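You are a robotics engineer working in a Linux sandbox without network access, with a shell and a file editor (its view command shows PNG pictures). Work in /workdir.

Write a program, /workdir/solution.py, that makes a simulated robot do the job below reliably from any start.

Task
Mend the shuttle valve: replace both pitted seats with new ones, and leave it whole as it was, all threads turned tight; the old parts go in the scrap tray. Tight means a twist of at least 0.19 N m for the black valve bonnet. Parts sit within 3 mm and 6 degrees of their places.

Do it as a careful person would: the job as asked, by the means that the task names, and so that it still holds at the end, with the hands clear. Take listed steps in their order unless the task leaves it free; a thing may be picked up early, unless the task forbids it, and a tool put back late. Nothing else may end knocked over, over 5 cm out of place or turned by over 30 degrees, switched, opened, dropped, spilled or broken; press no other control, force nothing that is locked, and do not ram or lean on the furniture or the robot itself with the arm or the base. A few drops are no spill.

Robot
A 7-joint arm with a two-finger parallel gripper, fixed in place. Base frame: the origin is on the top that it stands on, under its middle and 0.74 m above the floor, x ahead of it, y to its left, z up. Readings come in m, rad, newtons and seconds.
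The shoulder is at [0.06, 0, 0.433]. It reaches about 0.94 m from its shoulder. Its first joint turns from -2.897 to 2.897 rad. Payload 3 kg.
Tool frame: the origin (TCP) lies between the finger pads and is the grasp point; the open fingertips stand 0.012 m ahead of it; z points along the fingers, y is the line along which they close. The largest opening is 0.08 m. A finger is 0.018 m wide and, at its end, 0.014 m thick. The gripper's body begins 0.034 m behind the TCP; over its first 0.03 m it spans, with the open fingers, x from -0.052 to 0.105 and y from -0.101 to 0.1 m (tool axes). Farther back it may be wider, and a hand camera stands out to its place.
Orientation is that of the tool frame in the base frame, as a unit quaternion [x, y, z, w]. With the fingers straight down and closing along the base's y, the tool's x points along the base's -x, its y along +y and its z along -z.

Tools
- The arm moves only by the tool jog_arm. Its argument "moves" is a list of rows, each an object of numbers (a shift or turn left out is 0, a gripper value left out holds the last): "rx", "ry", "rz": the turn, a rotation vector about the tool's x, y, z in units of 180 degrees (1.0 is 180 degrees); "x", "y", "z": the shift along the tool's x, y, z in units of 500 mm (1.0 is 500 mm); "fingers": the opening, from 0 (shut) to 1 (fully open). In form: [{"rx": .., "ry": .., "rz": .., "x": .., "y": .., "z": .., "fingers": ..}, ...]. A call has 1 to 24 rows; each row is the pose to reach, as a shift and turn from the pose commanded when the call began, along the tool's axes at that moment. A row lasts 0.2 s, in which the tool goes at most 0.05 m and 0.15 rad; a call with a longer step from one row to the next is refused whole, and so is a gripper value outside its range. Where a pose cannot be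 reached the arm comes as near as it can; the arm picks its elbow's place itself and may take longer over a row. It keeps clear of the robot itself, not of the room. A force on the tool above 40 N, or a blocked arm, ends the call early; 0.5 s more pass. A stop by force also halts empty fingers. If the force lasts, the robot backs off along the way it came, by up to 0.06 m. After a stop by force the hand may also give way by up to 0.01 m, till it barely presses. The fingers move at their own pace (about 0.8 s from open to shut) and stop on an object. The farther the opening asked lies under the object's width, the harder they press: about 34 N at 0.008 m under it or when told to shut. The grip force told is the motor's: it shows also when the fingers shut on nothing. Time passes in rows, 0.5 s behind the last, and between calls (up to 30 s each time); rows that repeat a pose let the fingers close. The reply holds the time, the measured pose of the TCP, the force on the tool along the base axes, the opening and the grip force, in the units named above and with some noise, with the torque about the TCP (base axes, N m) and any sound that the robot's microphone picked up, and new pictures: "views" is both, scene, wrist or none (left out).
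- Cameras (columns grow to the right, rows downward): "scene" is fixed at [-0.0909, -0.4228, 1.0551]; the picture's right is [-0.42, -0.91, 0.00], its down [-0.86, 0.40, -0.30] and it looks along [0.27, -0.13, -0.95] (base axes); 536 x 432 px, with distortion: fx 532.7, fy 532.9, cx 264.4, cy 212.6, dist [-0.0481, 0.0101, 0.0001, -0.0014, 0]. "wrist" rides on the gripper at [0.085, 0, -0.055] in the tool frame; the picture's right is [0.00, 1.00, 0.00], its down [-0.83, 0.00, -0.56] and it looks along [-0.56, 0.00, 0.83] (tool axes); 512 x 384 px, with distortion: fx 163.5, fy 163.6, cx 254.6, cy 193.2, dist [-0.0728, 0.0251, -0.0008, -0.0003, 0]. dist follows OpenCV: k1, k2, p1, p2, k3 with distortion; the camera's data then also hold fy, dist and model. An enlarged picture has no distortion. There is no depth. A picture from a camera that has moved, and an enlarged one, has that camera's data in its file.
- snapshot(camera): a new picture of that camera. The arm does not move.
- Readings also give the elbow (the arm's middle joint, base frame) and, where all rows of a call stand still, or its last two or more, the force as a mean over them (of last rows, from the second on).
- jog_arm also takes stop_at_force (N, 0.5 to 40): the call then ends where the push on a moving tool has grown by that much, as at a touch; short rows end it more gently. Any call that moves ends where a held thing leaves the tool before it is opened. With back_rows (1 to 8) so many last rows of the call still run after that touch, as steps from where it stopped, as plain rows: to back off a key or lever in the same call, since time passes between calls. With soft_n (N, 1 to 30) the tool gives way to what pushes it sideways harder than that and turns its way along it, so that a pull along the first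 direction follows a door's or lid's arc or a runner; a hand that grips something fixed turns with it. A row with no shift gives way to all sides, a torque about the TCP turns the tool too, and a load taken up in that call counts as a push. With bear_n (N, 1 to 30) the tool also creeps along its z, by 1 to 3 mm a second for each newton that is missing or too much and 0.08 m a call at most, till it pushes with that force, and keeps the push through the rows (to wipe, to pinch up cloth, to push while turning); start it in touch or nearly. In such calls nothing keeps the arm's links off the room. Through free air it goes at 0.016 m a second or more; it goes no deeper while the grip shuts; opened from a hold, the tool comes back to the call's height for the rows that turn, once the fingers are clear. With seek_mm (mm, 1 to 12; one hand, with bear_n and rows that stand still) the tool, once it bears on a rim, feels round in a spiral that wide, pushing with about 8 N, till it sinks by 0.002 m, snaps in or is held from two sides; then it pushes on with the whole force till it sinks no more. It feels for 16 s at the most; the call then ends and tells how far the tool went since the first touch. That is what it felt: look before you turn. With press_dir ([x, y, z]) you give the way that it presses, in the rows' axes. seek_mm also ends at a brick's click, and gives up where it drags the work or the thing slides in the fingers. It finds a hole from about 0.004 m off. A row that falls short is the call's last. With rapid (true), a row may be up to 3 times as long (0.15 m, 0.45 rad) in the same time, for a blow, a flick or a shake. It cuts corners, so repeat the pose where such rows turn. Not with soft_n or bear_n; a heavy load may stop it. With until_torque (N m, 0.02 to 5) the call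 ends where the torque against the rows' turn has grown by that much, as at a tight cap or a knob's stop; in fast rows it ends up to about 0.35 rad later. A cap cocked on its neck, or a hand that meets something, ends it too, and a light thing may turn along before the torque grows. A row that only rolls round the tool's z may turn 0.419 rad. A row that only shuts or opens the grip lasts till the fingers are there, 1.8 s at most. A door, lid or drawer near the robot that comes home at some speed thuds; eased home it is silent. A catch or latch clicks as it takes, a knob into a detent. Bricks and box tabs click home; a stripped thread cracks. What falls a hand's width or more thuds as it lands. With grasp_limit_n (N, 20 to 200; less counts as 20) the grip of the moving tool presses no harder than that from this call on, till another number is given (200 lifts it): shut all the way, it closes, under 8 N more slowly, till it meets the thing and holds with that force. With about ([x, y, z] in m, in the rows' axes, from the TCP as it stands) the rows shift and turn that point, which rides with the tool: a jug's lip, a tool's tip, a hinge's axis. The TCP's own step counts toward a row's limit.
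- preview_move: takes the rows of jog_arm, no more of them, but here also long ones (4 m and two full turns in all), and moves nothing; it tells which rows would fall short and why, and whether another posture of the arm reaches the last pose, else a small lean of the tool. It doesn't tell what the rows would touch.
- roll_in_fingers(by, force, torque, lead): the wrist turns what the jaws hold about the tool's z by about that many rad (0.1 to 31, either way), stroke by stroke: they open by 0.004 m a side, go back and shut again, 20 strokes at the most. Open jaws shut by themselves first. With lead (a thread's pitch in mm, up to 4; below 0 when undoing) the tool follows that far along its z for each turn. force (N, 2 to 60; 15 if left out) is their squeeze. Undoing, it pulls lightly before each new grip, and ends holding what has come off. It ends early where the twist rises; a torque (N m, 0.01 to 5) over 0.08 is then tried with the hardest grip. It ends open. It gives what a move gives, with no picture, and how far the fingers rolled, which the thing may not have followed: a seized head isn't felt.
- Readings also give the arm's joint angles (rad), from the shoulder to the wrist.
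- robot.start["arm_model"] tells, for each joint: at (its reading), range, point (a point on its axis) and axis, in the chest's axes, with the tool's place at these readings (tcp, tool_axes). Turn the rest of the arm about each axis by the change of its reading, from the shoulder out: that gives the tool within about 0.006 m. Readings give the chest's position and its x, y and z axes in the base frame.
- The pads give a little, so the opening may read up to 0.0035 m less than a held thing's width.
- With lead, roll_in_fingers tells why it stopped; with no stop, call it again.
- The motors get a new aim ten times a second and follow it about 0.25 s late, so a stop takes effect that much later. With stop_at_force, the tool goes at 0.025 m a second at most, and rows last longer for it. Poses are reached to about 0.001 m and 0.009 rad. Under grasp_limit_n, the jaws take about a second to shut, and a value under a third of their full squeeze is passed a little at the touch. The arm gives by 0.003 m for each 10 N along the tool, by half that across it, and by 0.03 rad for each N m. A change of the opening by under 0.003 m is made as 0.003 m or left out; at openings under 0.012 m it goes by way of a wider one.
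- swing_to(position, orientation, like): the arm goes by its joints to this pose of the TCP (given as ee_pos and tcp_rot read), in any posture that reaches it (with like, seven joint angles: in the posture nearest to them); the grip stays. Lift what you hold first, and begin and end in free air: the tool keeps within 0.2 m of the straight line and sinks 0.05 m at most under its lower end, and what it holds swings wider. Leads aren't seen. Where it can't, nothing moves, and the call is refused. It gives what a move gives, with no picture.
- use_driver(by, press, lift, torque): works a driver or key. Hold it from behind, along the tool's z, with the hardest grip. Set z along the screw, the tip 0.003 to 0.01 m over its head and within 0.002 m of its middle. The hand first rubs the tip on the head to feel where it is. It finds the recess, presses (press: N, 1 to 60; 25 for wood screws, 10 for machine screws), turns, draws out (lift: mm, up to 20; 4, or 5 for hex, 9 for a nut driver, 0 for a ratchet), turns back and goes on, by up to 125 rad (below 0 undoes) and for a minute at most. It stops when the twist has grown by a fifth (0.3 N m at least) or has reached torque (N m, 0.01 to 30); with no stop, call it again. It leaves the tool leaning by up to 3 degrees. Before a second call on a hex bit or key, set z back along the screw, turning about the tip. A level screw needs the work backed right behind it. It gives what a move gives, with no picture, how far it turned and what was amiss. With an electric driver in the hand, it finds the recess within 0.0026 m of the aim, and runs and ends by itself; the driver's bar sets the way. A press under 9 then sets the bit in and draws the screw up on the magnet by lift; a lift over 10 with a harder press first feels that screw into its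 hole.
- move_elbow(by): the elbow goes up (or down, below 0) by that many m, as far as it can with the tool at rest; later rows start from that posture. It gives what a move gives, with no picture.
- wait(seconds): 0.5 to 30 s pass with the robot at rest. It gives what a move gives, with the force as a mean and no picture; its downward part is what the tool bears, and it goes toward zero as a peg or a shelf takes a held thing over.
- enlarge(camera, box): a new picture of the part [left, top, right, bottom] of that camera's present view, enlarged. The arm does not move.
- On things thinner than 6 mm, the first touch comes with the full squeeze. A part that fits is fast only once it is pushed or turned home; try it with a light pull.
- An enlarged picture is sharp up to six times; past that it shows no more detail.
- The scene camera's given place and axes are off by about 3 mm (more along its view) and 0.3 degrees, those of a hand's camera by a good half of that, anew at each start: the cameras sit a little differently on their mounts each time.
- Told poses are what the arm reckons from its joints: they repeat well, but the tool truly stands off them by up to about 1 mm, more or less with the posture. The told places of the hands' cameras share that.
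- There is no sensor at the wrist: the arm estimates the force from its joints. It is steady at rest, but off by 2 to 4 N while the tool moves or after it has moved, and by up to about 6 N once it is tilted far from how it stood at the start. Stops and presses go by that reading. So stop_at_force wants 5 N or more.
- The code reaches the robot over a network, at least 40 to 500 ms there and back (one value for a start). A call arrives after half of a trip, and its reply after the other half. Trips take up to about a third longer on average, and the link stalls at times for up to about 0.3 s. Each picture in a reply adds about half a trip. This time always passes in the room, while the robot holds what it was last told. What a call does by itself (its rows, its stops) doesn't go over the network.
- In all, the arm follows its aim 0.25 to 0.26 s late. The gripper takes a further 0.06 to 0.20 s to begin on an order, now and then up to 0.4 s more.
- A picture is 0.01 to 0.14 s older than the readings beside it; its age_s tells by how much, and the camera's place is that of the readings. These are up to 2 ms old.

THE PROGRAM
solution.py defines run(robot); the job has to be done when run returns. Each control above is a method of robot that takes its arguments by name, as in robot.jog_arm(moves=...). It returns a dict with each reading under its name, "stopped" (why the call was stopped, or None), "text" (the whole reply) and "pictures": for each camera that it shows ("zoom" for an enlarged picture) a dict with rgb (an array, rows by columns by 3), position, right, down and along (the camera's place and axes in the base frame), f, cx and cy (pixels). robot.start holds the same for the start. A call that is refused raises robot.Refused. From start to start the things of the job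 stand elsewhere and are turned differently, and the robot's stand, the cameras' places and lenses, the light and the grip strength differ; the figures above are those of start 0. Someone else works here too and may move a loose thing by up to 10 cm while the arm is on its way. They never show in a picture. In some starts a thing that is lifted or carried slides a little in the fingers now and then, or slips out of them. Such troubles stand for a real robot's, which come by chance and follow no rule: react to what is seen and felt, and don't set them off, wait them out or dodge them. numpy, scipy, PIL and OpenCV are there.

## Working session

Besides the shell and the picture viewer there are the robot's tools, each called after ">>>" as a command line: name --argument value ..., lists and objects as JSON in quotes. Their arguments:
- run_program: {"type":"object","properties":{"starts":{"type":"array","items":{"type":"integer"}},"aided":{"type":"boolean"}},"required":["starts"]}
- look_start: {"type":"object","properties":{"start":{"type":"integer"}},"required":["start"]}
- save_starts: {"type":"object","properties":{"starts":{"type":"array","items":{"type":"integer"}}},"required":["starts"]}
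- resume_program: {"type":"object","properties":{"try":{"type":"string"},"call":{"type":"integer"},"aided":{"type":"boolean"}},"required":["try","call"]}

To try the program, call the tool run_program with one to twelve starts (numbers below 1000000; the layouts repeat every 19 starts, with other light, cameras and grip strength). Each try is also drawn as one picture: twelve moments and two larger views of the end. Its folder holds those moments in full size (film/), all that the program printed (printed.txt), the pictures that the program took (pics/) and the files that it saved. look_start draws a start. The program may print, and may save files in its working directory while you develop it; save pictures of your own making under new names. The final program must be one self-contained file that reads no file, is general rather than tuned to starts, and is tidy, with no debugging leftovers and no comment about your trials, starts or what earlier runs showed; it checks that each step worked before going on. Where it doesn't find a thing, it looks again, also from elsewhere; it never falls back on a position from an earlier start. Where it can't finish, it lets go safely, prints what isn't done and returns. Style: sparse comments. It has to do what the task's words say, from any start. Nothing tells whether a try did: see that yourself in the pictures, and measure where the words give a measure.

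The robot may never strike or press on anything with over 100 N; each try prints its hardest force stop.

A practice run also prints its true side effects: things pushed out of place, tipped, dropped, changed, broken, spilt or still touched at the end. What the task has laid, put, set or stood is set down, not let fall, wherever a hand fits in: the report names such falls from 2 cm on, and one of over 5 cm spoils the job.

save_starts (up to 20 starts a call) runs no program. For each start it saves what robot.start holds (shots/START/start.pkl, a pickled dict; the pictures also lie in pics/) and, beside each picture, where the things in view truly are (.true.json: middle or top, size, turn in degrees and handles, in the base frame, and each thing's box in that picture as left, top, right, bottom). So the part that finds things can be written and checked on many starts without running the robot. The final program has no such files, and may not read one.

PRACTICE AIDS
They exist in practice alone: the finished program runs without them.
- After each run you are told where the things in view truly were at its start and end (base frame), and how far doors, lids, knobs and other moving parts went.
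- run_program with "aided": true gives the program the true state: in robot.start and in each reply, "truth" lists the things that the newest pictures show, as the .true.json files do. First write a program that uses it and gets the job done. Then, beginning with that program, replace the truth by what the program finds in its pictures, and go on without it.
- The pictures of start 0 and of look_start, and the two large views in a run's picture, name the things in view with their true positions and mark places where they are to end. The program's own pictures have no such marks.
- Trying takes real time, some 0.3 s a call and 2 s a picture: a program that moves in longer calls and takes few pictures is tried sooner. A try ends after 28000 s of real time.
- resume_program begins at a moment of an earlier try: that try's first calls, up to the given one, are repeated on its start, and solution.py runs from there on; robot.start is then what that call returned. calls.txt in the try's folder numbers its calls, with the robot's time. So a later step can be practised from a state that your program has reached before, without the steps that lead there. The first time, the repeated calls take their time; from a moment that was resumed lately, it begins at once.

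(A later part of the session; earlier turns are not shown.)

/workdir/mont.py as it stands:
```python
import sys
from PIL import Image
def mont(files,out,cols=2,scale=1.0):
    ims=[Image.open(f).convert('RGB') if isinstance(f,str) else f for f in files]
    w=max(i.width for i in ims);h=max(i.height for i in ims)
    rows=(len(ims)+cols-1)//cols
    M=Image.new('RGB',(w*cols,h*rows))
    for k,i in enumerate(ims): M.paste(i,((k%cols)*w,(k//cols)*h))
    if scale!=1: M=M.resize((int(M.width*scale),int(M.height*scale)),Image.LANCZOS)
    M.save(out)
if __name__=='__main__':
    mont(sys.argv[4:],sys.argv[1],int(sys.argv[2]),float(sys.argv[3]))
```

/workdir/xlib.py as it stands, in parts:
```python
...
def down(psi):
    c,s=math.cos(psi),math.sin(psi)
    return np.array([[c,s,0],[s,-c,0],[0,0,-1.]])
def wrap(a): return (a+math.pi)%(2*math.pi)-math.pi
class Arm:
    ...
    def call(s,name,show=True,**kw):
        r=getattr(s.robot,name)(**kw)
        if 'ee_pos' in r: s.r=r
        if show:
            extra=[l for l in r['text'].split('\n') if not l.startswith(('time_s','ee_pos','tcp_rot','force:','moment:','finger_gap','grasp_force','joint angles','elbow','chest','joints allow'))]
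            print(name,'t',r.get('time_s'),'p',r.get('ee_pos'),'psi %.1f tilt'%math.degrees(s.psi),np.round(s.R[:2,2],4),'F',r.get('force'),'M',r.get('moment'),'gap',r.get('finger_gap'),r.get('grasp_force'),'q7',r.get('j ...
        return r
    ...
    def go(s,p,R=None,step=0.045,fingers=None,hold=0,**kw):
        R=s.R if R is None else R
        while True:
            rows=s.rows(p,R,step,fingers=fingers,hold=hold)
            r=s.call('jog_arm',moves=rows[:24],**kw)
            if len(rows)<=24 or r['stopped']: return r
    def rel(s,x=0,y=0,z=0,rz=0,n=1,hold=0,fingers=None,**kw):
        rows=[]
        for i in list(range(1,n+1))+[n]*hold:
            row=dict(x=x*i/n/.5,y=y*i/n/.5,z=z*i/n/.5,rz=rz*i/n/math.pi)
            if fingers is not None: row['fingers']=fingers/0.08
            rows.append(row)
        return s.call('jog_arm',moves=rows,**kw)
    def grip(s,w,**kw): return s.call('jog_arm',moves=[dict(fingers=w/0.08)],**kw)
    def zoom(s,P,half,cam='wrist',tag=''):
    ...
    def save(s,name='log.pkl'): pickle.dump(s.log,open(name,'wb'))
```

>>> resume_program --try "005_start2" --call 24 --aided true

```text
start 2: the program ran to its end; ended at 215 s after 20 calls; force stops 0; side effects: sv bonnet is still touched; picture: runs/006_start2/film.png
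truly, at the start (base frame, m): new seat middle [0.631, 0.073, 0.011], turned 37.0 degrees; new seat middle [0.427, 0.103, 0.011], turned 108.0 degrees; black valve bonnet middle [0.64, 0.195, 0.099], turned 0.0 degrees; red bonnet cap middle [0.64, 0.195, 0.139], turned 0.0 degrees; scrap tray top [0.156, 0.278, 0.004], turned -118.0 degrees
truly, at the end (base frame, m): new seat middle [0.631, 0.073, 0.011], turned 37.0 degrees; brass shuttle middle [0.64, 0.195, 0.087], turned 0.0 degrees; new seat middle [0.427, 0.103, 0.011], turned 108.0 degrees; black valve bonnet middle [0.639, 0.195, 0.197], turned 63.0 degrees; red bonnet cap middle [0.639, 0.195, 0.237], turned 63.0 degrees; pitted seat middle [0.64, 0.195, 0.069], turned 0.0 degrees; pitted seat middle [0.64, 0.195, 0.104], turned 0.0 degrees; scrap tray top [0.156, 0.278, 0.004], turned -118.0 degrees; shuttle valve leaflet middle [0.591, 0.585, 0.133], turned 12.0 degrees
rce: [-0.34, 1.25, -3.05]']
jog_arm t 194.4 p [0.64, 0.195, 0.1329] psi 62.9 tilt [-0.0017 -0.001 ] F [-0.9, 2.3, -5.1] M [-0.3, -0.15, -0.08] gap 0.0358 33.9 q7 -3.374 stop None ['mean force: [-0.72, 2.31, -4.72]']
jog_arm t 195.9 p [0.6402, 0.1951, 0.1348] psi 62.9 tilt [-0.0017 -0.001 ] F [0.1, 1.3, -4.3] M [-0.21, 0.0, -0.02] gap 0.0358 34.6 q7 -3.374 stop None ['mean force: [0.15, 1.28, -4.25]']
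jog_arm t 197.3 p [0.6402, 0.1951, 0.1365] psi 62.9 tilt [-0.0017 -0.001 ] F [0.3, 0.2, -4.0] M [-0.11, 0.06, 0.02] gap 0.0358 34.3 q7 -3.375 stop None ['mean force: [0.27, 0.18, -3.95]']
jog_arm t 198.9 p [0.6398, 0.1952, 0.1391] psi 62.9 tilt [-0.0017 -0.001 ] F [1.8, 1.6, -3.1] M [-0.35, 0.21, 0.0] gap 0.0358 34.2 q7 -3.377 stop None ['mean force: [1.87, 1.61, -3.13]']
jog_arm t 200.6 p [0.6394, 0.195, 0.1459] psi 62.9 tilt [-0.0017 -0.001 ] F [1.4, 3.9, -4.9] M [-0.43, 0.16, -0.03] gap 0.0358 33.9 q7 -3.381 stop None ['mean force: [1.26, 3.35, -4.51]']
jog_arm t 202.2 p [0.6393, 0.1951, 0.1518] psi 62.9 tilt [-0.0017 -0.001 ] F [-0.8, 3.5, -4.2] M [-0.43, -0.14, -0.01] gap 0.0358 34.2 q7 -3.386 stop None ['mean force: [-1.03, 3.2, -4.29]']
jog_arm t 203.8 p [0.6396, 0.1947, 0.1576] psi 62.9 tilt [-0.0017 -0.001 ] F [1.2, 1.4, -3.0] M [-0.2, 0.07, -0.06] gap 0.0358 34.2 q7 -3.391 stop None ['mean force: [1.14, 1.54, -2.92]']
jog_arm t 205.5 p [0.6394, 0.195, 0.1636] psi 62.9 tilt [-0.0017 -0.001 ] F [0.3, 1.9, -4.7] M [-0.17, 0.01, -0.09] gap 0.0358 34.0 q7 -3.396 stop None ['mean force: [0.28, 1.98, -4.79]']
jog_arm t 207.2 p [0.6396, 0.195, 0.1703] psi 62.9 tilt [-0.0017 -0.001 ] F [-0.3, 2.2, -3.6] M [-0.33, -0.11, -0.07] gap 0.0358 33.8 q7 -3.402 stop None ['mean force: [-0.76, 1.84, -3.25]']
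jog_arm t 208.9 p [0.6395, 0.1949, 0.1763] psi 62.9 tilt [-0.0017 -0.001 ] F [-0.8, 0.9, -4.3] M [-0.13, -0.15, -0.14] gap 0.0358 34.1 q7 -3.405 stop None ['mean force: [-0.95, 1.11, -4.07]']
jog_arm t 210.6 p [0.6393, 0.195, 0.1816] psi 62.9 tilt [-0.0017 -0.001 ] F [0.3, 0.4, -3.1] M [-0.09, -0.07, -0.18] gap 0.0358 34.3 q7 -3.41 stop None ['mean force: [0.25, 0.24, -2.86]']
jog_arm t 212.3 p [0.6394, 0.1948, 0.1877] psi 62.9 tilt [-0.0017 -0.001 ] F [-0.9, 2.3, -2.8] M [-0.25, -0.12, -0.14] gap 0.0358 34.1 q7 -3.416 stop None ['mean force: [-0.89, 2.32, -2.59]']
zoom side 3.30 times; 
jog_arm t 214.5 p [0.6397, 0.1952, 0.2203] psi 62.9 tilt [-0.0017 -0.001 ] F [-0.1, 0.5, -5.0] M [0.01, -0.03, -0.12] gap 0.0358 33.7 q7 -3.444 stop None []
zoom side 3.70 times;
```

```bash
cd /workdir && P=runs/006_start2/pics; ls $P;  python3 mont.py v/a.png 2 1 $P/*zoom.png; python3 -c "
import pickle
for e in pickle.load(open('runs/006_start2/log.pkl','rb'))[-1:]:
    for t in e['truth']: print(t)
"; tail -3 runs/006_start2/calls.txt
```

```text
054_zoom.json
054_zoom.png
056_zoom.json
056_zoom.png
{'name': 'new seat', 'centre': [0.631, 0.073, 0.011], 'size': [0.024, 0.024, 0.022], 'yaw': 37.0, 'tilt': 0, 'foot_top_z': [0.0, 0.022]}
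{'name': 'brass shuttle', 'centre': [0.64, 0.195, 0.087], 'size': [0.02, 0.02, 0.039], 'yaw': 0.0, 'tilt': 0, 'foot_top_z': [0.067, 0.106]}
{'name': 'new seat', 'centre': [0.427, 0.103, 0.011], 'size': [0.024, 0.024, 0.022], 'yaw': 108.0, 'tilt': 0, 'foot_top_z': [0.0, 0.022]}
{'name': 'black valve bonnet', 'centre': [0.639, 0.195, 0.197], 'size': [0.042, 0.04, 0.089], 'yaw': 63.0, 'tilt': 0, 'foot_top_z': [0.152, 0.241]}
{'name': 'red bonnet cap', 'centre': [0.639, 0.195, 0.237], 'size': [0.021, 0.021, 0.016], 'yaw': 63.0, 'tilt': 0, 'foot_top_z': [0.229, 0.245]}
{'name': 'pitted seat', 'centre': [0.64, 0.195, 0.069], 'size': [0.024, 0.024, 0.022], 'yaw': 0.0, 'tilt': 0, 'foot_top_z': [0.058, 0.08]}
{'name': 'pitted seat', 'centre': [0.64, 0.195, 0.104], 'size': [0.024, 0.024, 0.022], 'yaw': 0.0, 'tilt': 0, 'foot_top_z': [0.093, 0.115]}
{'name': 'scrap tray', 'top': [0.156, 0.278, 0.004], 'size': [0.132, 0.092], 'yaw': -118.0}
{'name': 'shuttle valve leaflet', 'centre': [0.591, 0.585, 0.133], 'size': [0.42, 0.193, 0.265], 'yaw': 12.0, 'tilt': 0, 'foot_top_z': [0.0, 0.265]}
42 212.6 s enlarge
43 214.5 s jog_arm
44 214.8 s enlarge
```

View /workdir/v/a.png

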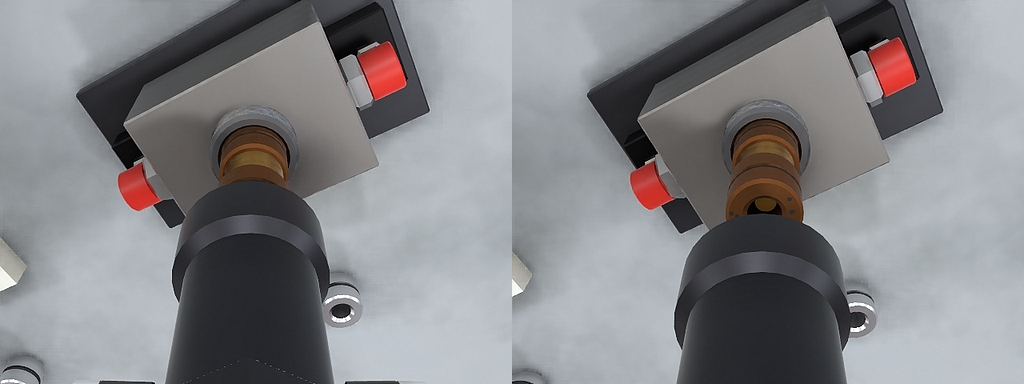

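```bash
cd /workdir && cat > x1.py <<'EOF'
def run(robot):
    a=Arm(robot)
    V=np.array([0.64,0.195,0]); T=np.array([0.156,0.278,0]); H=np.array([0.48,0.2,0])
    R=down(math.radians(120))
    B=np.array([0.56,0.36,0])
    a.go(B+[0,0,0.22],R)
    R=down(math.radians(180))
    a.go(B+[0,0,0.22],R)
    a.go(B+[0,0,0.078],R)
    a.rel(z=0.015,n=8,stop_at_force=6)
    a.grip(0.07)
    a.go(B+[0,0,0.22],R)
    a.go(V+[0,0,0.2],R)
    a.go(V+[0,0,0.14],R)
    a.zoom(V+[0,0,0.09],0.035,tag='stack')
    R2=R@Rot.from_rotvec([0,-0.5,0]).as_matrix()
    a.go(V+[-0.05,0,0.14],R)
    a.go(V+[-0.04,0,0.10],R2)
    a.zoom(V+[0,0,0.087],0.036,tag='stackside')
    a.go(V+[-0.05,0,0.14],R)
    a.go(V+[0,0,0.14],R,fingers=0.045)
    a.go(V+[0,0,0.108],R)
    a.grip(0)
    a.zoom(V+[0,0,0.095],0.035,tag='grip')
    for i in range(5): a.rel(z=-0.003,hold=2)
    a.go(V+[0,0,0.16],R)
    a.zoom(V+[0,0,0.09],0.035,tag='shuttle')
    a.go(T+[0,0,0.2],down(math.radians(240)))
    a.go(T+[0,0,0.035])
    a.rel(z=0.025,n=8,stop_at_force=6)
    a.grip(0.04)
    a.go(T+[0,0,0.2])
    a.go(V+[0,0,0.2],R)
    a.go(V+[0,0,0.13],R,fingers=0.03)
    a.go(V+[0,0,0.106],R)
    a.grip(0)
    a.zoom(V+[0,0,0.095],0.035,tag='grip')
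    for i in range(5): a.rel(z=-0.003,hold=2)
    a.go(V+[0,0,0.16],R)
    a.zoom(a.p+[0,0,-0.015],0.035,tag='shuttle held')
    a.zoom(V+[0,0,0.07],0.035,tag='lower')
    a.go(H+[0,0,0.16],R)
    a.go(H+[0,0,0.07],R)
    a.zoom(H+[0,0,0.03],0.035,tag='holder')
    a.save()
EOF
cat xlib.py x1.py > solution.py
```

```text
(no output)
```

>>> resume_program --try "006_start2" --call 43 --aided true

```text
start 2: the program ran to its end; ended at 277 s after 45 calls; force stops 0; side effects: none; picture: runs/007_start2/film.png
truly, at the start (base frame, m): new seat middle [0.631, 0.073, 0.011], turned 37.0 degrees; new seat middle [0.427, 0.103, 0.011], turned 108.0 degrees; black valve bonnet middle [0.64, 0.195, 0.099], turned 0.0 degrees; red bonnet cap middle [0.64, 0.195, 0.139], turned 0.0 degrees; scrap tray top [0.156, 0.278, 0.004], turned -118.0 degrees
truly, at the end (base frame, m): new seat middle [0.631, 0.073, 0.011], turned 37.0 degrees; new seat middle [0.427, 0.103, 0.011], turned 108.0 degrees; black valve bonnet middle [0.587, 0.303, 0.044], turned 101.0 degrees; red bonnet cap middle [0.587, 0.303, 0.085], turned 101.0 degrees; pitted seat middle [0.64, 0.195, 0.069], turned 0.0 degrees; pitted seat middle [0.64, 0.195, 0.104], turned 0.0 degrees; scrap tray middle [0.154, 0.278, 0.014], turned -118.0 degrees; shuttle valve leaflet middle [0.591, 0.585, 0.133], turned 12.0 degrees
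ut of reach, approached as far as the arm can: row 1 (row 1: joint 5, 6 at its end (1 is at the shoulder); short by 0.011 m and 0.035 rad)']
jog_arm t 260.4 p [0.4212, 0.2306, 0.1818] psi 144.6 tilt [0.0231 0.0199] F [-2.0, 2.3, -2.5] M [-0.3, -0.21, -0.02] gap 0.03 0.0 q7 -2.229 stop None ['out of reach, approached as far as the arm can: row 1 (row 1: joint 5, 6 at its end (1 is at the shoulder); short by 0.022 m and 0.052 rad)']
jog_arm t 261.9 p [0.4211, 0.2306, 0.1819] psi 144.6 tilt [0.0231 0.0199] F [-2.0, 2.4, -2.5] M [-0.3, -0.21, -0.02] gap 0.0 26.2 q7 -2.229 stop None ['mean force: [-2.03, 2.36, -2.53]']
zoom grip 8.59 times; 
jog_arm t 263.9 p [0.4211, 0.2308, 0.1843] psi 144.6 tilt [0.0231 0.0199] F [-0.6, 0.8, -2.4] M [-0.05, -0.05, -0.12] gap 0.0 26.4 q7 -2.227 stop None ['mean force: [-0.69, 0.74, -2.34]']
jog_arm t 266.1 p [0.4211, 0.2308, 0.1882] psi 144.5 tilt [0.0364 0.0219] F [1.3, 1.4, -0.7] M [-0.23, 0.07, -0.09] gap 0.0 26.8 q7 -2.217 stop None ['mean force: [0.77, 1.86, -1.93]']
jog_arm t 267.7 p [0.421, 0.2306, 0.1907] psi 144.6 tilt [0.032  0.0213] F [-3.0, 1.5, -0.9] M [-0.19, -0.36, -0.08] gap 0.0 26.6 q7 -2.217 stop None ['mean force: [-2.55, 1.55, -0.74]']
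jog_arm t 269.5 p [0.4202, 0.2295, 0.1898] psi 144.6 tilt [0.0295 0.02  ] F [-1.4, 0.6, 0.4] M [-0.1, -0.23, -0.04] gap 0.0 27.1 q7 -2.218 stop None ['out of reach, approached as far as the arm can: row 1 (row 1: joint 5, 6 at its end (1 is at the shoulder); short by 0.005 m and 0.017 rad)']
jog_arm t 271.0 p [0.42, 0.2301, 0.1921] psi 144.6 tilt [0.0314 0.0194] F [0.0, -0.1, -1.3] M [-0.12, -0.05, 0.01] gap 0.0 26.6 q7 -2.215 stop None ['mean force: [-0.1, -0.17, -1.02]']
jog_arm t 272.1 p [0.4279, 0.2281, 0.1901] psi 146.1 tilt [0.0354 0.0269] F [0.2, 0.1, -0.2] M [-0.23, -0.16, -0.06] gap 0.0 26.2 q7 -2.257 stop None ['out of reach, approached as far as the arm can: row 1 (row 1: joint 5, 6 at its end (1 is at the shoulder); short by 0.029 m and 0.07 rad)']
zoom shuttle held 3.43 times; 
zoom lower 9.76 times; 
jog_arm t 274.8 p [0.4468, 0.2159, 0.1763] psi 159.7 tilt [0.0309 0.025 ] F [-0.3, 0.0, -0.7] M [-0.1, -0.1, -0.2] gap 0.0 26.4 q7 -2.531 stop None ['out of reach, approached as far as the arm can: row 3 (row 3: joint 5, 6 at its end (1 is at the shoulder); short by 0.014 m and 0.122 rad)']
jog_arm t 276.2 p [0.4811, 0.1999, 0.0707] psi -179.8 tilt [-0.002 -0.002] F [0.5, 1.0, -0.5] M [-0.22, 0.01, 0.08] gap 0.0 26.6 q7 -3.107 stop None []
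zoom holder 4.14 times;
```

```bash
cd /workdir && head -26 runs/007_start2/printed.txt | cut -c1-260 | sed 's/ M \[[^]]*\]//; s/tilt \[[^]]*\]//'
```

```text
jog_arm t 216.8 p [0.5872, 0.3041, 0.2204] psi 100.7  F [-1.3, 0.4, -4.5] gap 0.0358 33.7 q7 -3.643 stop None ['out of reach, approached as far as the arm can: row 6 (row 6: joint 7 at its end (1 is at the shoulder); short by 
jog_arm t 218.0 p [0.5872, 0.3041, 0.2204] psi 100.9  F [-1.3, 0.6, -4.7] gap 0.0358 33.9 q7 -3.644 stop None ['out of reach, approached as far as the arm can: row 1 (row 1: joint 7 at its end (1 is at the shoulder);
jog_arm t 219.0 p [0.5872, 0.3041, 0.2204] psi 100.9  F [-1.2, 0.5, -4.6] gap 0.0358 34.1 q7 -3.644 stop None ['out of reach, approached as far as the arm can: row 1 (row 1: joint 7 at its end (1 is at the shoulder);
jog_arm t 221.5 p [0.5872, 0.3044, 0.2049] psi 100.9  F [-0.4, -0.9, -2.9] gap 0.0358 34.0 q7 -3.643 stop None []
jog_arm t 222.9 p [0.5872, 0.3043, 0.2051] psi 100.9  F [0.7, 0.2, 0.4] gap 0.07 0.1 q7 -3.643 stop None ['mean force: [0.31, -0.24, -0.49]', 'heard: thud']
jog_arm t 224.0 p [0.5872, 0.3043, 0.2051] psi 100.9  F [0.6, 0.1, 0.3] gap 0.07 0.0 q7 -3.643 stop None ['out of reach, approached as far as the arm can: row 1 (row 1: joint 7 at its end (1 is at the shoulder); sho
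jog_arm t 225.0 p [0.5872, 0.3043, 0.2051] psi 100.9  F [0.6, 0.0, 0.5] gap 0.07 0.1 q7 -3.643 stop None ['out of reach, approached as far as the arm can: row 1 (row 1: joint 7 at its end (1 is at the shoulder); sho
jog_arm t 226.1 p [0.5872, 0.3043, 0.2051] psi 100.9  F [0.7, 0.0, 0.4] gap 0.07 0.1 q7 -3.643 stop None ['out of reach, approached as far as the arm can: row 1 (row 1: joint 7 at its end (1 is at the shoulder); sho
zoom stack 8.31 times; 
jog_arm t 227.7 p [0.5872, 0.3043, 0.2051] psi 100.9  F [0.5, -0.1, 0.4] gap 0.07 0.0 q7 -3.643 stop None ['out of reach, approached as far as the arm can: row 1 (row 1: joint 7 at its end (1 is at the shoulder); sh
jog_arm t 228.8 p [0.5872, 0.3043, 0.2051] psi 100.9  F [0.7, 0.1, 0.4] gap 0.07 0.1 q7 -3.643 stop None ['out of reach, approached as far as the arm can: row 1 (row 1: joint 7 at its end (1 is at the shoulder); sho
zoom stackside 8.11 times; 
jog_arm t 230.3 p [0.5872, 0.3043, 0.2051] psi 100.9  F [0.6, -0.1, 0.4] gap 0.07 0.1 q7 -3.643 stop None ['out of reach, approached as far as the arm can: row 1 (row 1: joint 7 at its end (1 is at the shoulder); sh
jog_arm t 231.4 p [0.5872, 0.3043, 0.205] psi 100.9  F [0.6, 0.0, 0.3] gap 0.0448 0.0 q7 -3.643 stop None ['out of reach, approached as far as the arm can: row 1 (row 1: joint 7 at its end (1 is at the shoulder); sh
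jog_arm t 232.4 p [0.5872, 0.3043, 0.205] psi 100.9  F [0.6, 0.1, 0.4] gap 0.0448 0.1 q7 -3.643 stop None ['out of reach, approached as far as the arm can: row 1 (row 1: joint 7 at its end (1 is at the shoulder); sh
jog_arm t 234.1 p [0.5872, 0.3043, 0.2049] psi 100.9  F [0.7, -0.1, 0.5] gap 0.0 24.5 q7 -3.643 stop None ['mean force: [0.56, 0.01, 0.4]']
zoom grip 8.09 times; 
jog_arm t 236.1 p [0.5872, 0.3045, 0.2083] psi 100.9  F [0.5, 0.7, -0.2] gap 0.0 24.1 q7 -3.643 stop None ['mean force: [0.38, 0.53, -0.33]']
jog_arm t 237.6 p [0.5872, 0.3044, 0.2108] psi 100.9  F [-1.2, 1.3, 0.4] gap 0.0 24.6 q7 -3.643 stop None ['mean force: [-1.06, 1.32, 0.36]']
jog_arm t 239.2 p [0.587, 0.3045, 0.2139] psi 100.9  F [1.0, 0.8, -0.4] gap 0.0 24.2 q7 -3.643 stop None ['mean force: [0.99, 0.77, -0.25]']
jog_arm t 240.7 p [0.587, 0.3042, 0.2172] psi 100.9  F [0.9, 0.6, -1.3] gap 0.0 24.2 q7 -3.643 stop None ['mean force: [0.92, 0.7, -1.12]']
jog_arm t 242.1 p [0.587, 0.3045, 0.2206] psi 100.9  F [-0.7, 0.4, 0.0] gap 0.0 24.5 q7 -3.643 stop None ['mean force: [-0.65, 0.12, 0.06]']
jog_arm t 243.2 p [0.587, 0.3045, 0.2206] psi 100.9  F [-0.8, 0.4, -0.3] gap 0.0 24.4 q7 -3.643 stop None ['out of reach, approached as far as the arm can: row 1 (row 1: joint 7 at its end (1 is at the shoulder); s
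zoom shuttle 8.74 times; 
jog_arm t 244.7 p [0.587, 0.3045, 0.2206] psi 100.9  F [-1.0, 0.4, -0.1] gap 0.0 24.5 q7 -3.643 stop None ['out of reach, approached as far as the arm can: row 1 (row 1: joint 7 at its end (1 is at the shoulder); sho
jog_arm t 247.8 p [0.1565, 0.2772, 0.0327] psi 100.9  F [0.3, 0.7, -0.3] gap 0.0 24.0 q7 -2.658 stop None []
```

View /workdir/runs/007_start2/film.png

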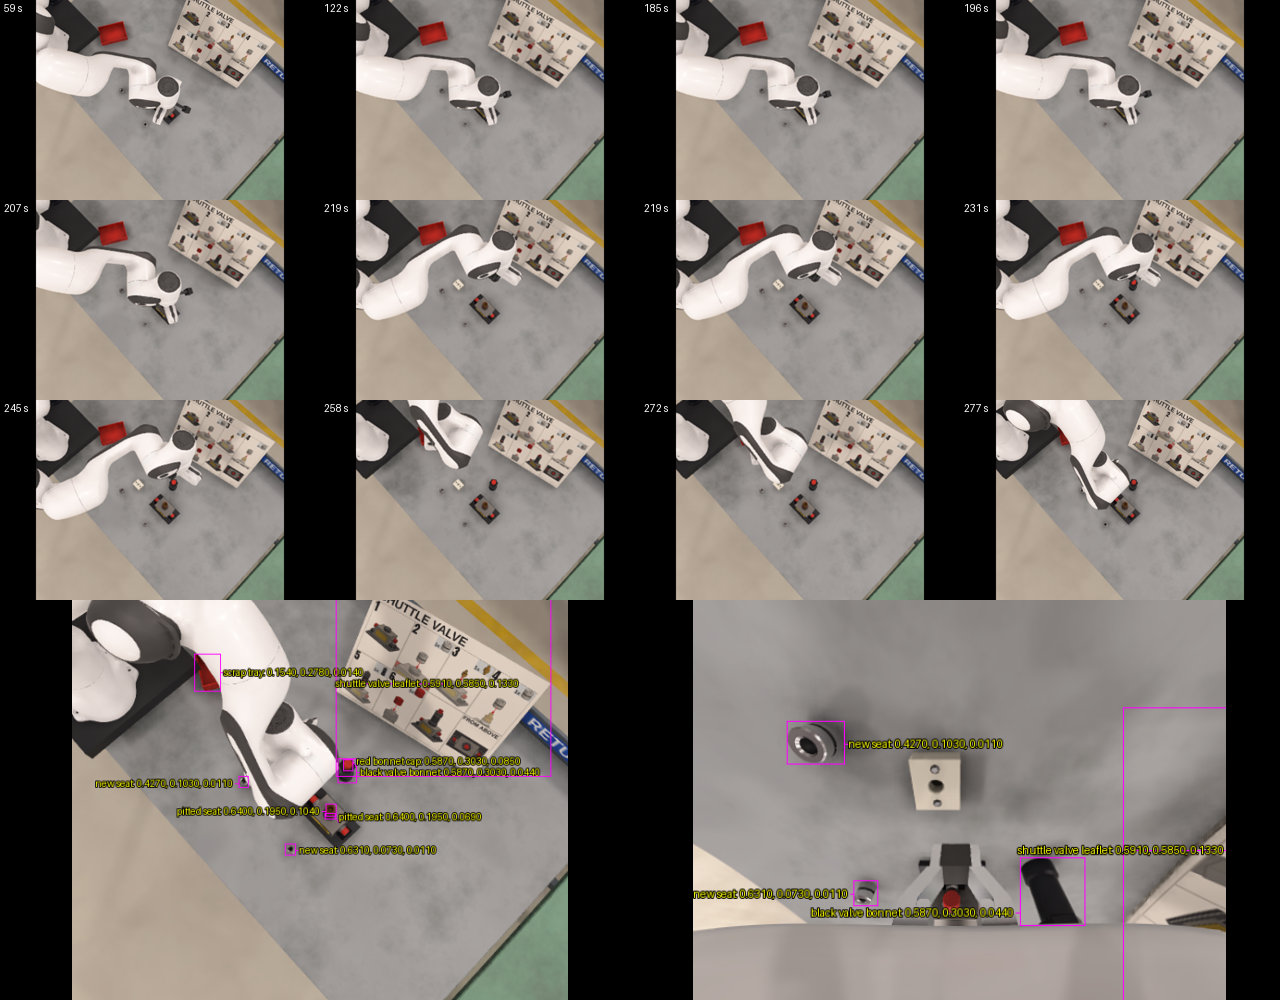

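```bash
cd /workdir && python3 - <<'EOF'
s=open('xlib.py').read()
s+='''
    def twist(s):
        az=math.atan2(s.p[1],s.p[0]-0.06); t=az-s.psi+math.pi
        q7=s.r['joint angles'][6]
        return q7+wrap(t-q7)
    def mv(s,p,tw=None,psi=None,step=0.04,fingers=None,**kw):
        p=np.array(p,float); p0=s.p; az0=math.atan2(p0[1],p0[0]-0.06); az1=math.atan2(p[1],p[0]-0.06)
        t0=s.twist()
        if psi is not None: tw=-0.8+wrap(az1-psi+math.pi+0.8)
        ps0=s.psi
        dps=0 if tw is None else wrap(az1-az0)-(tw-t0)
        n=max(1,math.ceil(np.linalg.norm(p-p0)/step),math.ceil(abs(dps)/0.13))
        W=[(p0+(p-p0)*i/n,down(ps0+dps*i/n)) for i in range(1,n+1)]
        while W:
            rows=[]
            for P,R in W[:20]:
                a=s.R.T@(P-s.p)/.5; b=Rot.from_matrix(s.R.T@R).as_rotvec()/math.pi
                row={k:float(v) for k,v in zip(('x','y','z','rx','ry','rz'),[*a,*b])}
                if fingers is not None: row['fingers']=fingers/0.08
                rows.append(row)
            W=W[20:]
            r=s.call('jog_arm',moves=rows,**kw)
            if r['stopped']: return r
            assert 'out of reach' not in r['text']
        return r
'''
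s=s.replace("""'q7',r.get('joint angles',[0]*7)[6],'stop',r['stopped'],extra)""","""'q37',r.get('joint angles',[0]*7)[2::4],r['stopped'] or '',[e for e in extra if not e.startswith('mean')] or '')""")
open('xlib.py','w').write(s)
EOF
cat > x1.py <<'EOF'
def run(robot):
    a=Arm(robot)
    V=np.array([0.64,0.195,0]); T=np.array([0.156,0.278,0]); H=np.array([0.48,0.2,0])
    R=down(math.radians(180))
    B=np.array([0.56,0.36,0])
    a.mv(V+[0,0,0.22],0.0)
    a.call('move_elbow',by=0.2)
    a.mv(B+[0,0,0.22],psi=math.pi)
    a.go(B+[0,0,0.078],R)
    a.rel(z=0.015,n=8,stop_at_force=6)
    a.grip(0.07)
    a.go(B+[0,0,0.22],R)
    a.go(V+[0,0,0.2],R)
    a.go(V+[0,0,0.14],R)
    a.zoom(V+[0,0,0.09],0.035,tag='stack')
    R2=R@Rot.from_rotvec([0,-0.5,0]).as_matrix()
    a.go(V+[-0.05,0,0.14],R)
    a.go(V+[-0.04,0,0.10],R2)
    a.zoom(V+[0,0,0.087],0.036,tag='stackside')
    a.go(V+[-0.05,0,0.14],R)
    a.go(V+[0,0,0.14],R,fingers=0.045)
    a.go(V+[0,0,0.108],R)
    a.grip(0)
    a.zoom(V+[0,0,0.095],0.035,tag='grip')
    for i in range(5): a.rel(z=-0.003,hold=2)
    a.go(V+[0,0,0.16],R)
    a.zoom(V+[0,0,0.09],0.035,tag='shuttle')
    a.mv(V+[0,0,0.2])
    a.mv(T+[0,0,0.2],-3.0)
    a.go(T+[0,0,0.035])
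    a.rel(z=0.025,n=8,stop_at_force=6)
    a.grip(0.04)
    a.go(T+[0,0,0.2])
    a.mv(V+[0,0,0.2],psi=math.pi)
    a.go(V+[0,0,0.13],R,fingers=0.03)
    a.go(V+[0,0,0.106],R)
    a.grip(0)
    a.zoom(V+[0,0,0.095],0.035,tag='grip')
    for i in range(5): a.rel(z=-0.003,hold=2)
    a.go(V+[0,0,0.16],R)
    a.zoom(a.p+[0,0,-0.015],0.035,tag='shuttle held')
    a.zoom(V+[0,0,0.07],0.035,tag='lower')
    a.go(H+[0,0,0.16],R)
    a.go(H+[0,0,0.07],R)
    a.zoom(H+[0,0,0.03],0.035,tag='holder')
    a.save()
EOF
cat xlib.py x1.py > solution.py
```

```text
(no output)
```

>>> resume_program --try "006_start2" --call 43 --aided true

```text
start 2: the program ran to its end; ended at 300 s after 50 calls; force stops 0; side effects: sv shuttle is still touched; sv worn1 was dropped, not set down; picture: runs/008_start2/film.png
truly, at the start (base frame, m): new seat middle [0.631, 0.073, 0.011], turned 37.0 degrees; new seat middle [0.427, 0.103, 0.011], turned 108.0 degrees; black valve bonnet middle [0.64, 0.195, 0.099], turned 0.0 degrees; red bonnet cap middle [0.64, 0.195, 0.139], turned 0.0 degrees; scrap tray top [0.156, 0.278, 0.004], turned -118.0 degrees
truly, at the end (base frame, m): new seat middle [0.631, 0.073, 0.011], turned 37.0 degrees; brass shuttle middle [0.48, 0.2, 0.05], turned 0.0 degrees; new seat middle [0.427, 0.103, 0.011], turned 108.0 degrees; black valve bonnet middle [0.562, 0.361, 0.044], turned 180.0 degrees; red bonnet cap middle [0.562, 0.361, 0.085], turned 180.0 degrees; pitted seat middle [0.64, 0.195, 0.069], turned 0.0 degrees; pitted seat middle [0.156, 0.277, 0.015], turned -116.0 degrees; scrap tray top [0.156, 0.278, 0.004], turned -118.0 degrees; scrap tray middle [0.156, 0.278, 0.014], turned -118.0 degrees; shuttle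 valve leaflet middle [0.591, 0.585, 0.133], turned 12.0 degrees
.2 tilt [0.0034 0.0021] F [0.6, 0.3, 0.4] M [-0.18, 0.11, 0.0] gap 0.0404 0.0 q37 [2.815, -3.663]  ['heard: thud']
jog_arm t 273.4 p [0.156, 0.2779, 0.1671] psi 63.1 tilt [0.0034 0.0021] F [0.9, 1.6, -0.5] M [-0.24, 0.07, -0.05] gap 0.0404 0.1 q37 [2.218, -3.101]  ['out of reach, approached as far as the arm can: row 1 (row 1: joint 4 at its end (1 is at the shoulder); short by 0.005 m and 0.0 rad)']
jog_arm t 278.2 p [0.4498, 0.2279, 0.1857] psi -84.5 tilt [-0.007  -0.0018] F [-1.7, -0.3, -1.1] M [-0.13, -0.28, 0.02] gap 0.0404 0.0 q37 [2.089, -1.773]  
jog_arm t 281.7 p [0.6407, 0.1965, 0.2007] psi 180.0 tilt [0.    0.004] F [0.1, 0.1, -0.5] M [0.05, -0.1, -0.04] gap 0.0404 0.0 q37 [2.03, -0.304]  
jog_arm t 283.1 p [0.6393, 0.1944, 0.1299] psi -179.7 tilt [ 0.006 -0.004] F [-0.5, 1.9, -0.3] M [-0.14, -0.05, -0.01] gap 0.0304 0.2 q37 [2.147, -0.347]  
jog_arm t 284.2 p [0.6406, 0.1955, 0.1066] psi 179.9 tilt [-0.002  0.   ] F [0.6, 0.0, -0.2] M [-0.09, -0.06, 0.03] gap 0.0304 0.0 q37 [2.182, -0.346]  
jog_arm t 285.6 p [0.6407, 0.1954, 0.1061] psi 179.9 tilt [-0.002  0.   ] F [0.0, -0.3, -0.1] M [-0.09, -0.17, 0.03] gap 0.0088 34.2 q37 [2.183, -0.347]  
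zoom grip 3.30 times; 
jog_arm t 287.7 p [0.6407, 0.1955, 0.1089] psi 179.9 tilt [-0.002  0.   ] F [0.0, 1.3, -2.3] M [-0.16, -0.13, 0.01] gap 0.0088 34.4 q37 [2.178, -0.346]  
jog_arm t 289.2 p [0.6405, 0.1954, 0.1117] psi 179.9 tilt [-0.002  0.   ] F [0.9, 1.1, -1.4] M [-0.17, 0.0, -0.03] gap 0.0088 33.0 q37 [2.175, -0.346]  
jog_arm t 290.7 p [0.6406, 0.1953, 0.1148] psi 179.9 tilt [-0.002  0.   ] F [2.5, 2.7, -1.2] M [-0.35, 0.21, -0.11] gap 0.0088 33.4 q37 [2.169, -0.344]  
jog_arm t 292.1 p [0.6405, 0.1955, 0.1178] psi 179.9 tilt [-0.002  0.   ] F [-0.9, 1.2, -0.4] M [-0.15, -0.14, -0.03] gap 0.0088 33.8 q37 [2.164, -0.342]  
jog_arm t 293.7 p [0.6406, 0.1954, 0.1215] psi 179.9 tilt [-0.002  0.   ] F [0.5, 2.1, -2.2] M [-0.27, 0.03, -0.07] gap 0.0088 34.1 q37 [2.159, -0.34]  
jog_arm t 294.8 p [0.6402, 0.1946, 0.1601] psi 179.9 tilt [-0.002 -0.002] F [0.5, 1.1, -1.1] M [-0.16, -0.02, -0.09] gap 0.0088 33.9 q37 [2.094, -0.325]  
zoom shuttle held 3.43 times; 
zoom lower 5.51 times; 
jog_arm t 297.6 p [0.4795, 0.1997, 0.1598] psi -179.5 tilt [0. 0.] F [1.4, -0.9, -1.8] M [0.21, 0.1, 0.01] gap 0.0088 34.0 q37 [2.026, -0.37]  
jog_arm t 298.8 p [0.4802, 0.1997, 0.0699] psi 179.9 tilt [0.002 0.004] F [-1.4, 0.2, -1.6] M [-0.13, -0.17, -0.01] gap 0.0088 34.1 q37 [2.269, -0.492]  
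zoom holder 4.14 times;
```

```bash
cd /workdir && head -31 runs/008_start2/printed.txt | cut -c1-260 | sed 's/ M \[[^]]*\]//; s/tilt \[[^]]*\]//; s/jog_arm t//' | awk 'NR<8||NR>14';  P=runs/008_start2/pics; python3 mont.py v/a.png 3 1 $P/*zoom.png
```

```text
 219.3 p [0.6404, 0.1945, 0.22] psi -81.6  F [-0.4, 2.5, -5.5] gap 0.0358 33.7 q37 [0.45, -1.169]  
 222.4 p [0.6403, 0.1952, 0.2201] psi -161.2  F [0.6, 0.1, -2.4] gap 0.0358 34.5 q37 [0.195, 0.093]  
move_elbow t 223.7 p [0.6403, 0.1953, 0.22] psi -161.4  F [1.3, -0.2, -2.4] gap 0.0358 34.0 q37 [0.195, 0.094]  ['out of reach, approached as far as the arm can: row 1']
 225.6 p [0.5605, 0.3602, 0.2194] psi -179.7  F [1.2, 0.3, -4.0] gap 0.0358 34.7 q37 [0.183, 0.714]  
 227.2 p [0.5607, 0.361, 0.0789] psi 179.8  F [0.2, 1.1, -3.4] gap 0.0358 34.1 q37 [0.119, 0.759]  
 229.8 p [0.5606, 0.3608, 0.068] psi 179.8  F [-1.7, 0.8, -2.3] gap 0.0358 34.4 q37 [0.113, 0.759] stopped in row 8: the force on the tool changed by as much as was asked; the commanded pose now lies on the r
 231.3 p [0.5606, 0.3608, 0.068] psi 179.8  F [-1.7, 0.9, 0.8] gap 0.07 0.1 q37 [0.113, 0.759]  
 242.1 p [0.59, 0.1942, 0.1401] psi -179.5  F [-2.0, 1.5, -0.5] gap 0.07 0.0 q37 [0.166, 0.492]  
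 243.4 p [0.6406, 0.1951, 0.1393] psi 179.8  F [-0.9, -0.3, -0.2] gap 0.0448 0.1 q37 [0.171, 0.447]  
 244.5 p [0.6405, 0.1949, 0.1093] psi 179.9  F [1.3, 1.2, 0.1] gap 0.0448 0.0 q37 [0.147, 0.464]  
 246.5 p [0.6392, 0.1945, 0.1083] psi 179.8  F [-0.8, -0.4, -0.7] gap 0.0236 34.0 q37 [0.14, 0.473]  
zoom grip 3.36 times; 
 248.5 p [0.6399, 0.1951, 0.1113] psi 179.8  F [1.3, 2.2, -0.6] gap 0.0236 34.0 q37 [0.141, 0.473]  
 249.9 p [0.64, 0.1948, 0.114] psi 179.8  F [-1.4, 1.1, -2.2] gap 0.0236 34.1 q37 [0.141, 0.471]  
 251.4 p [0.6398, 0.195, 0.1171] psi 179.8  F [0.4, 0.4, -2.8] gap 0.0236 34.0 q37 [0.143, 0.471]  
 252.9 p [0.6398, 0.1953, 0.1197] psi 179.8  F [-0.9, 0.5, -0.9] gap 0.0236 34.0 q37 [0.145, 0.469]  
 254.4 p [0.6394, 0.195, 0.1231] psi 179.8  F [-1.7, 0.2, 1.5] gap 0.0236 34.0 q37 [0.147, 0.469]  
 255.5 p [0.6398, 0.1948, 0.1598] psi -179.7  F [-1.4, 2.5, -1.9] gap 0.0236 34.1 q37 [0.171, 0.438]  
zoom shuttle 5.00 times; 
 257.3 p [0.6401, 0.1948, 0.2001] psi -179.7  F [0.4, 0.6, -2.4] gap 0.0236 33.6 q37 [0.192, 0.421]  
 262.2 p [0.3468, 0.2456, 0.2012] psi -33.2  F [0.2, 2.8, -2.4] gap 0.0236 33.7 q37 [0.888, -1.778]  
 265.6 p [0.156, 0.2774, 0.2003] psi 63.3  F [1.0, 1.9, -0.8] gap 0.0236 34.4 q37 [0.864, -3.388]  
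 267.9 p [0.1562, 0.2777, 0.1702] psi 63.2  F [1.2, 1.5, 0.1] gap 0.0236 34.5 q37 [1.372, -3.108]  ['out of reach, approached as far as the arm can: row 1 (row 1: joint 4 at its end (1 is at the shoulder); sh
 270.6 p [0.1562, 0.2775, 0.1454] psi 63.2  F [0.5, 0.2, -0.2] gap 0.0236 34.2 q37 [2.817, -3.663]  
```

View /workdir/v/a.png

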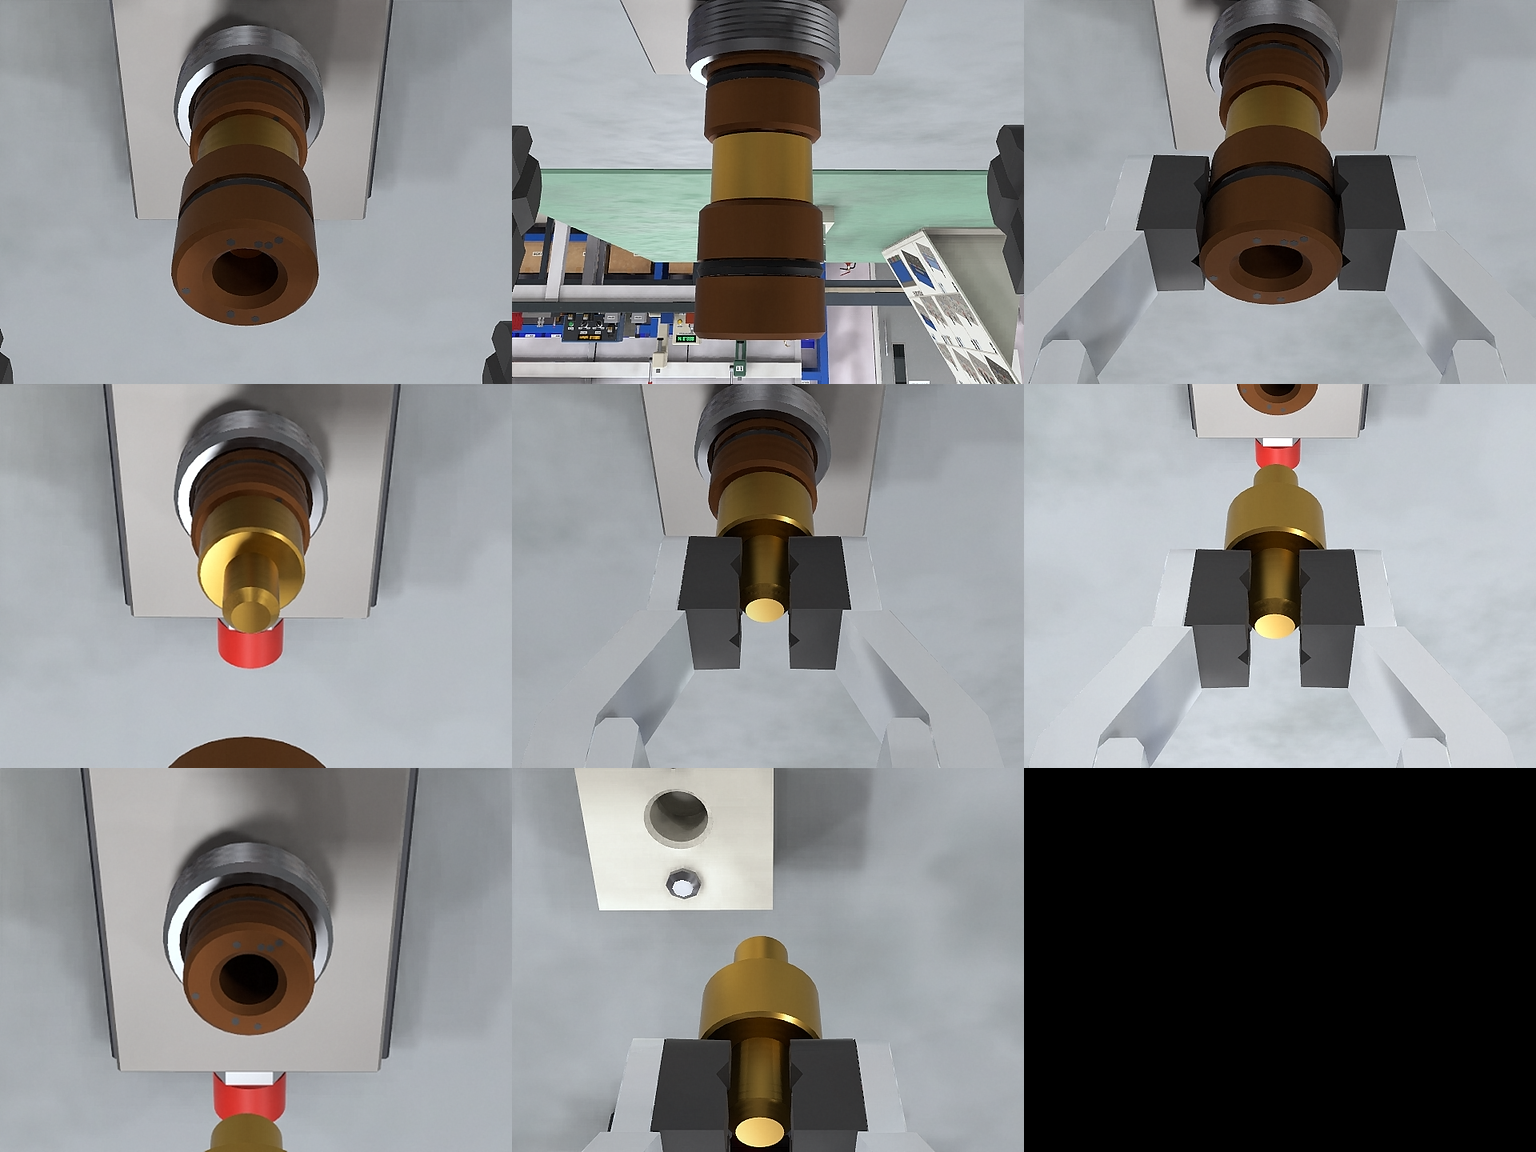

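```bash
cd /workdir
cat > tools.py <<'EOF'
import numpy as np, json, cv2, pickle
from PIL import Image
def load(png):
    d=json.load(open(png[:-4]+'.json')); d['rgb']=np.array(Image.open(png).convert('RGB'))
    for k in('position','right','down','along'): d[k]=np.array(d[k],float)
    return d
def proj(c,P):
    d=np.asarray(P,float)-c['position']; z=d@c['along']; x=d@c['right']/z; y=d@c['down']/z
    if 'dist' in c:
        k1,k2,p1,p2,k3=c['dist']; r=x*x+y*y; k=1+k1*r+k2*r*r+k3*r**3
        x,y=x*k+2*p1*x*y+p2*(r+2*x*x), y*k+p1*(r+2*y*y)+2*p2*x*y
    return np.stack([c['cx']+c['f']*x,c['cy']+c.get('fy',c['f'])*y],-1)
def ray(c,u,v):
    K=np.array([[c['f'],0,c['cx']],[0,c.get('fy',c['f']),c['cy']],[0,0,1]])
    x,y=cv2.undistortPoints(np.array([[[u,v]]],float),K,np.array(c.get('dist',[0]*5),float))[0,0]
    return c['along']+x*c['right']+y*c['down']
def at(c,u,v,z):
    d=ray(c,u,v); return c['position']+d*(z-c['position'][2])/d[2]
def ortho(c,ctr,half,z,n=500,grid=0.01):
    g=np.linspace(-half,half,n); X,Y=np.meshgrid(ctr[0]+g,ctr[1]-g)
    uv=proj(c,np.stack([X,Y,X*0+z],-1)).astype(np.float32)
    im=cv2.remap(c['rgb'],uv[...,0],uv[...,1],cv2.INTER_LINEAR)
    if grid:
        o=im.copy()
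        for k in range(-int(half/grid),int(half/grid)+1):
            p=int(round((k*grid+half)/(2*half)*(n-1))); col=(0,255,255) if k%5==0 else (0,160,0)
            cv2.line(o,(p,0),(p,n),col); cv2.line(o,(0,p),(n,p),col)
        im=cv2.addWeighted(im,.7,o,.3,0)
    return Image.fromarray(im)
EOF
python3 - <<'EOF'
from tools import *; from mont import mont
ims=[ortho(load(f'shots/{s}/pics/000_scene.png'),(0,0),0.3,0.1,400,0.02) for s in (5,8,9,12,13,4)]
mont(ims,'v/a.png',3)
EOF
```

```text
(no output)
```

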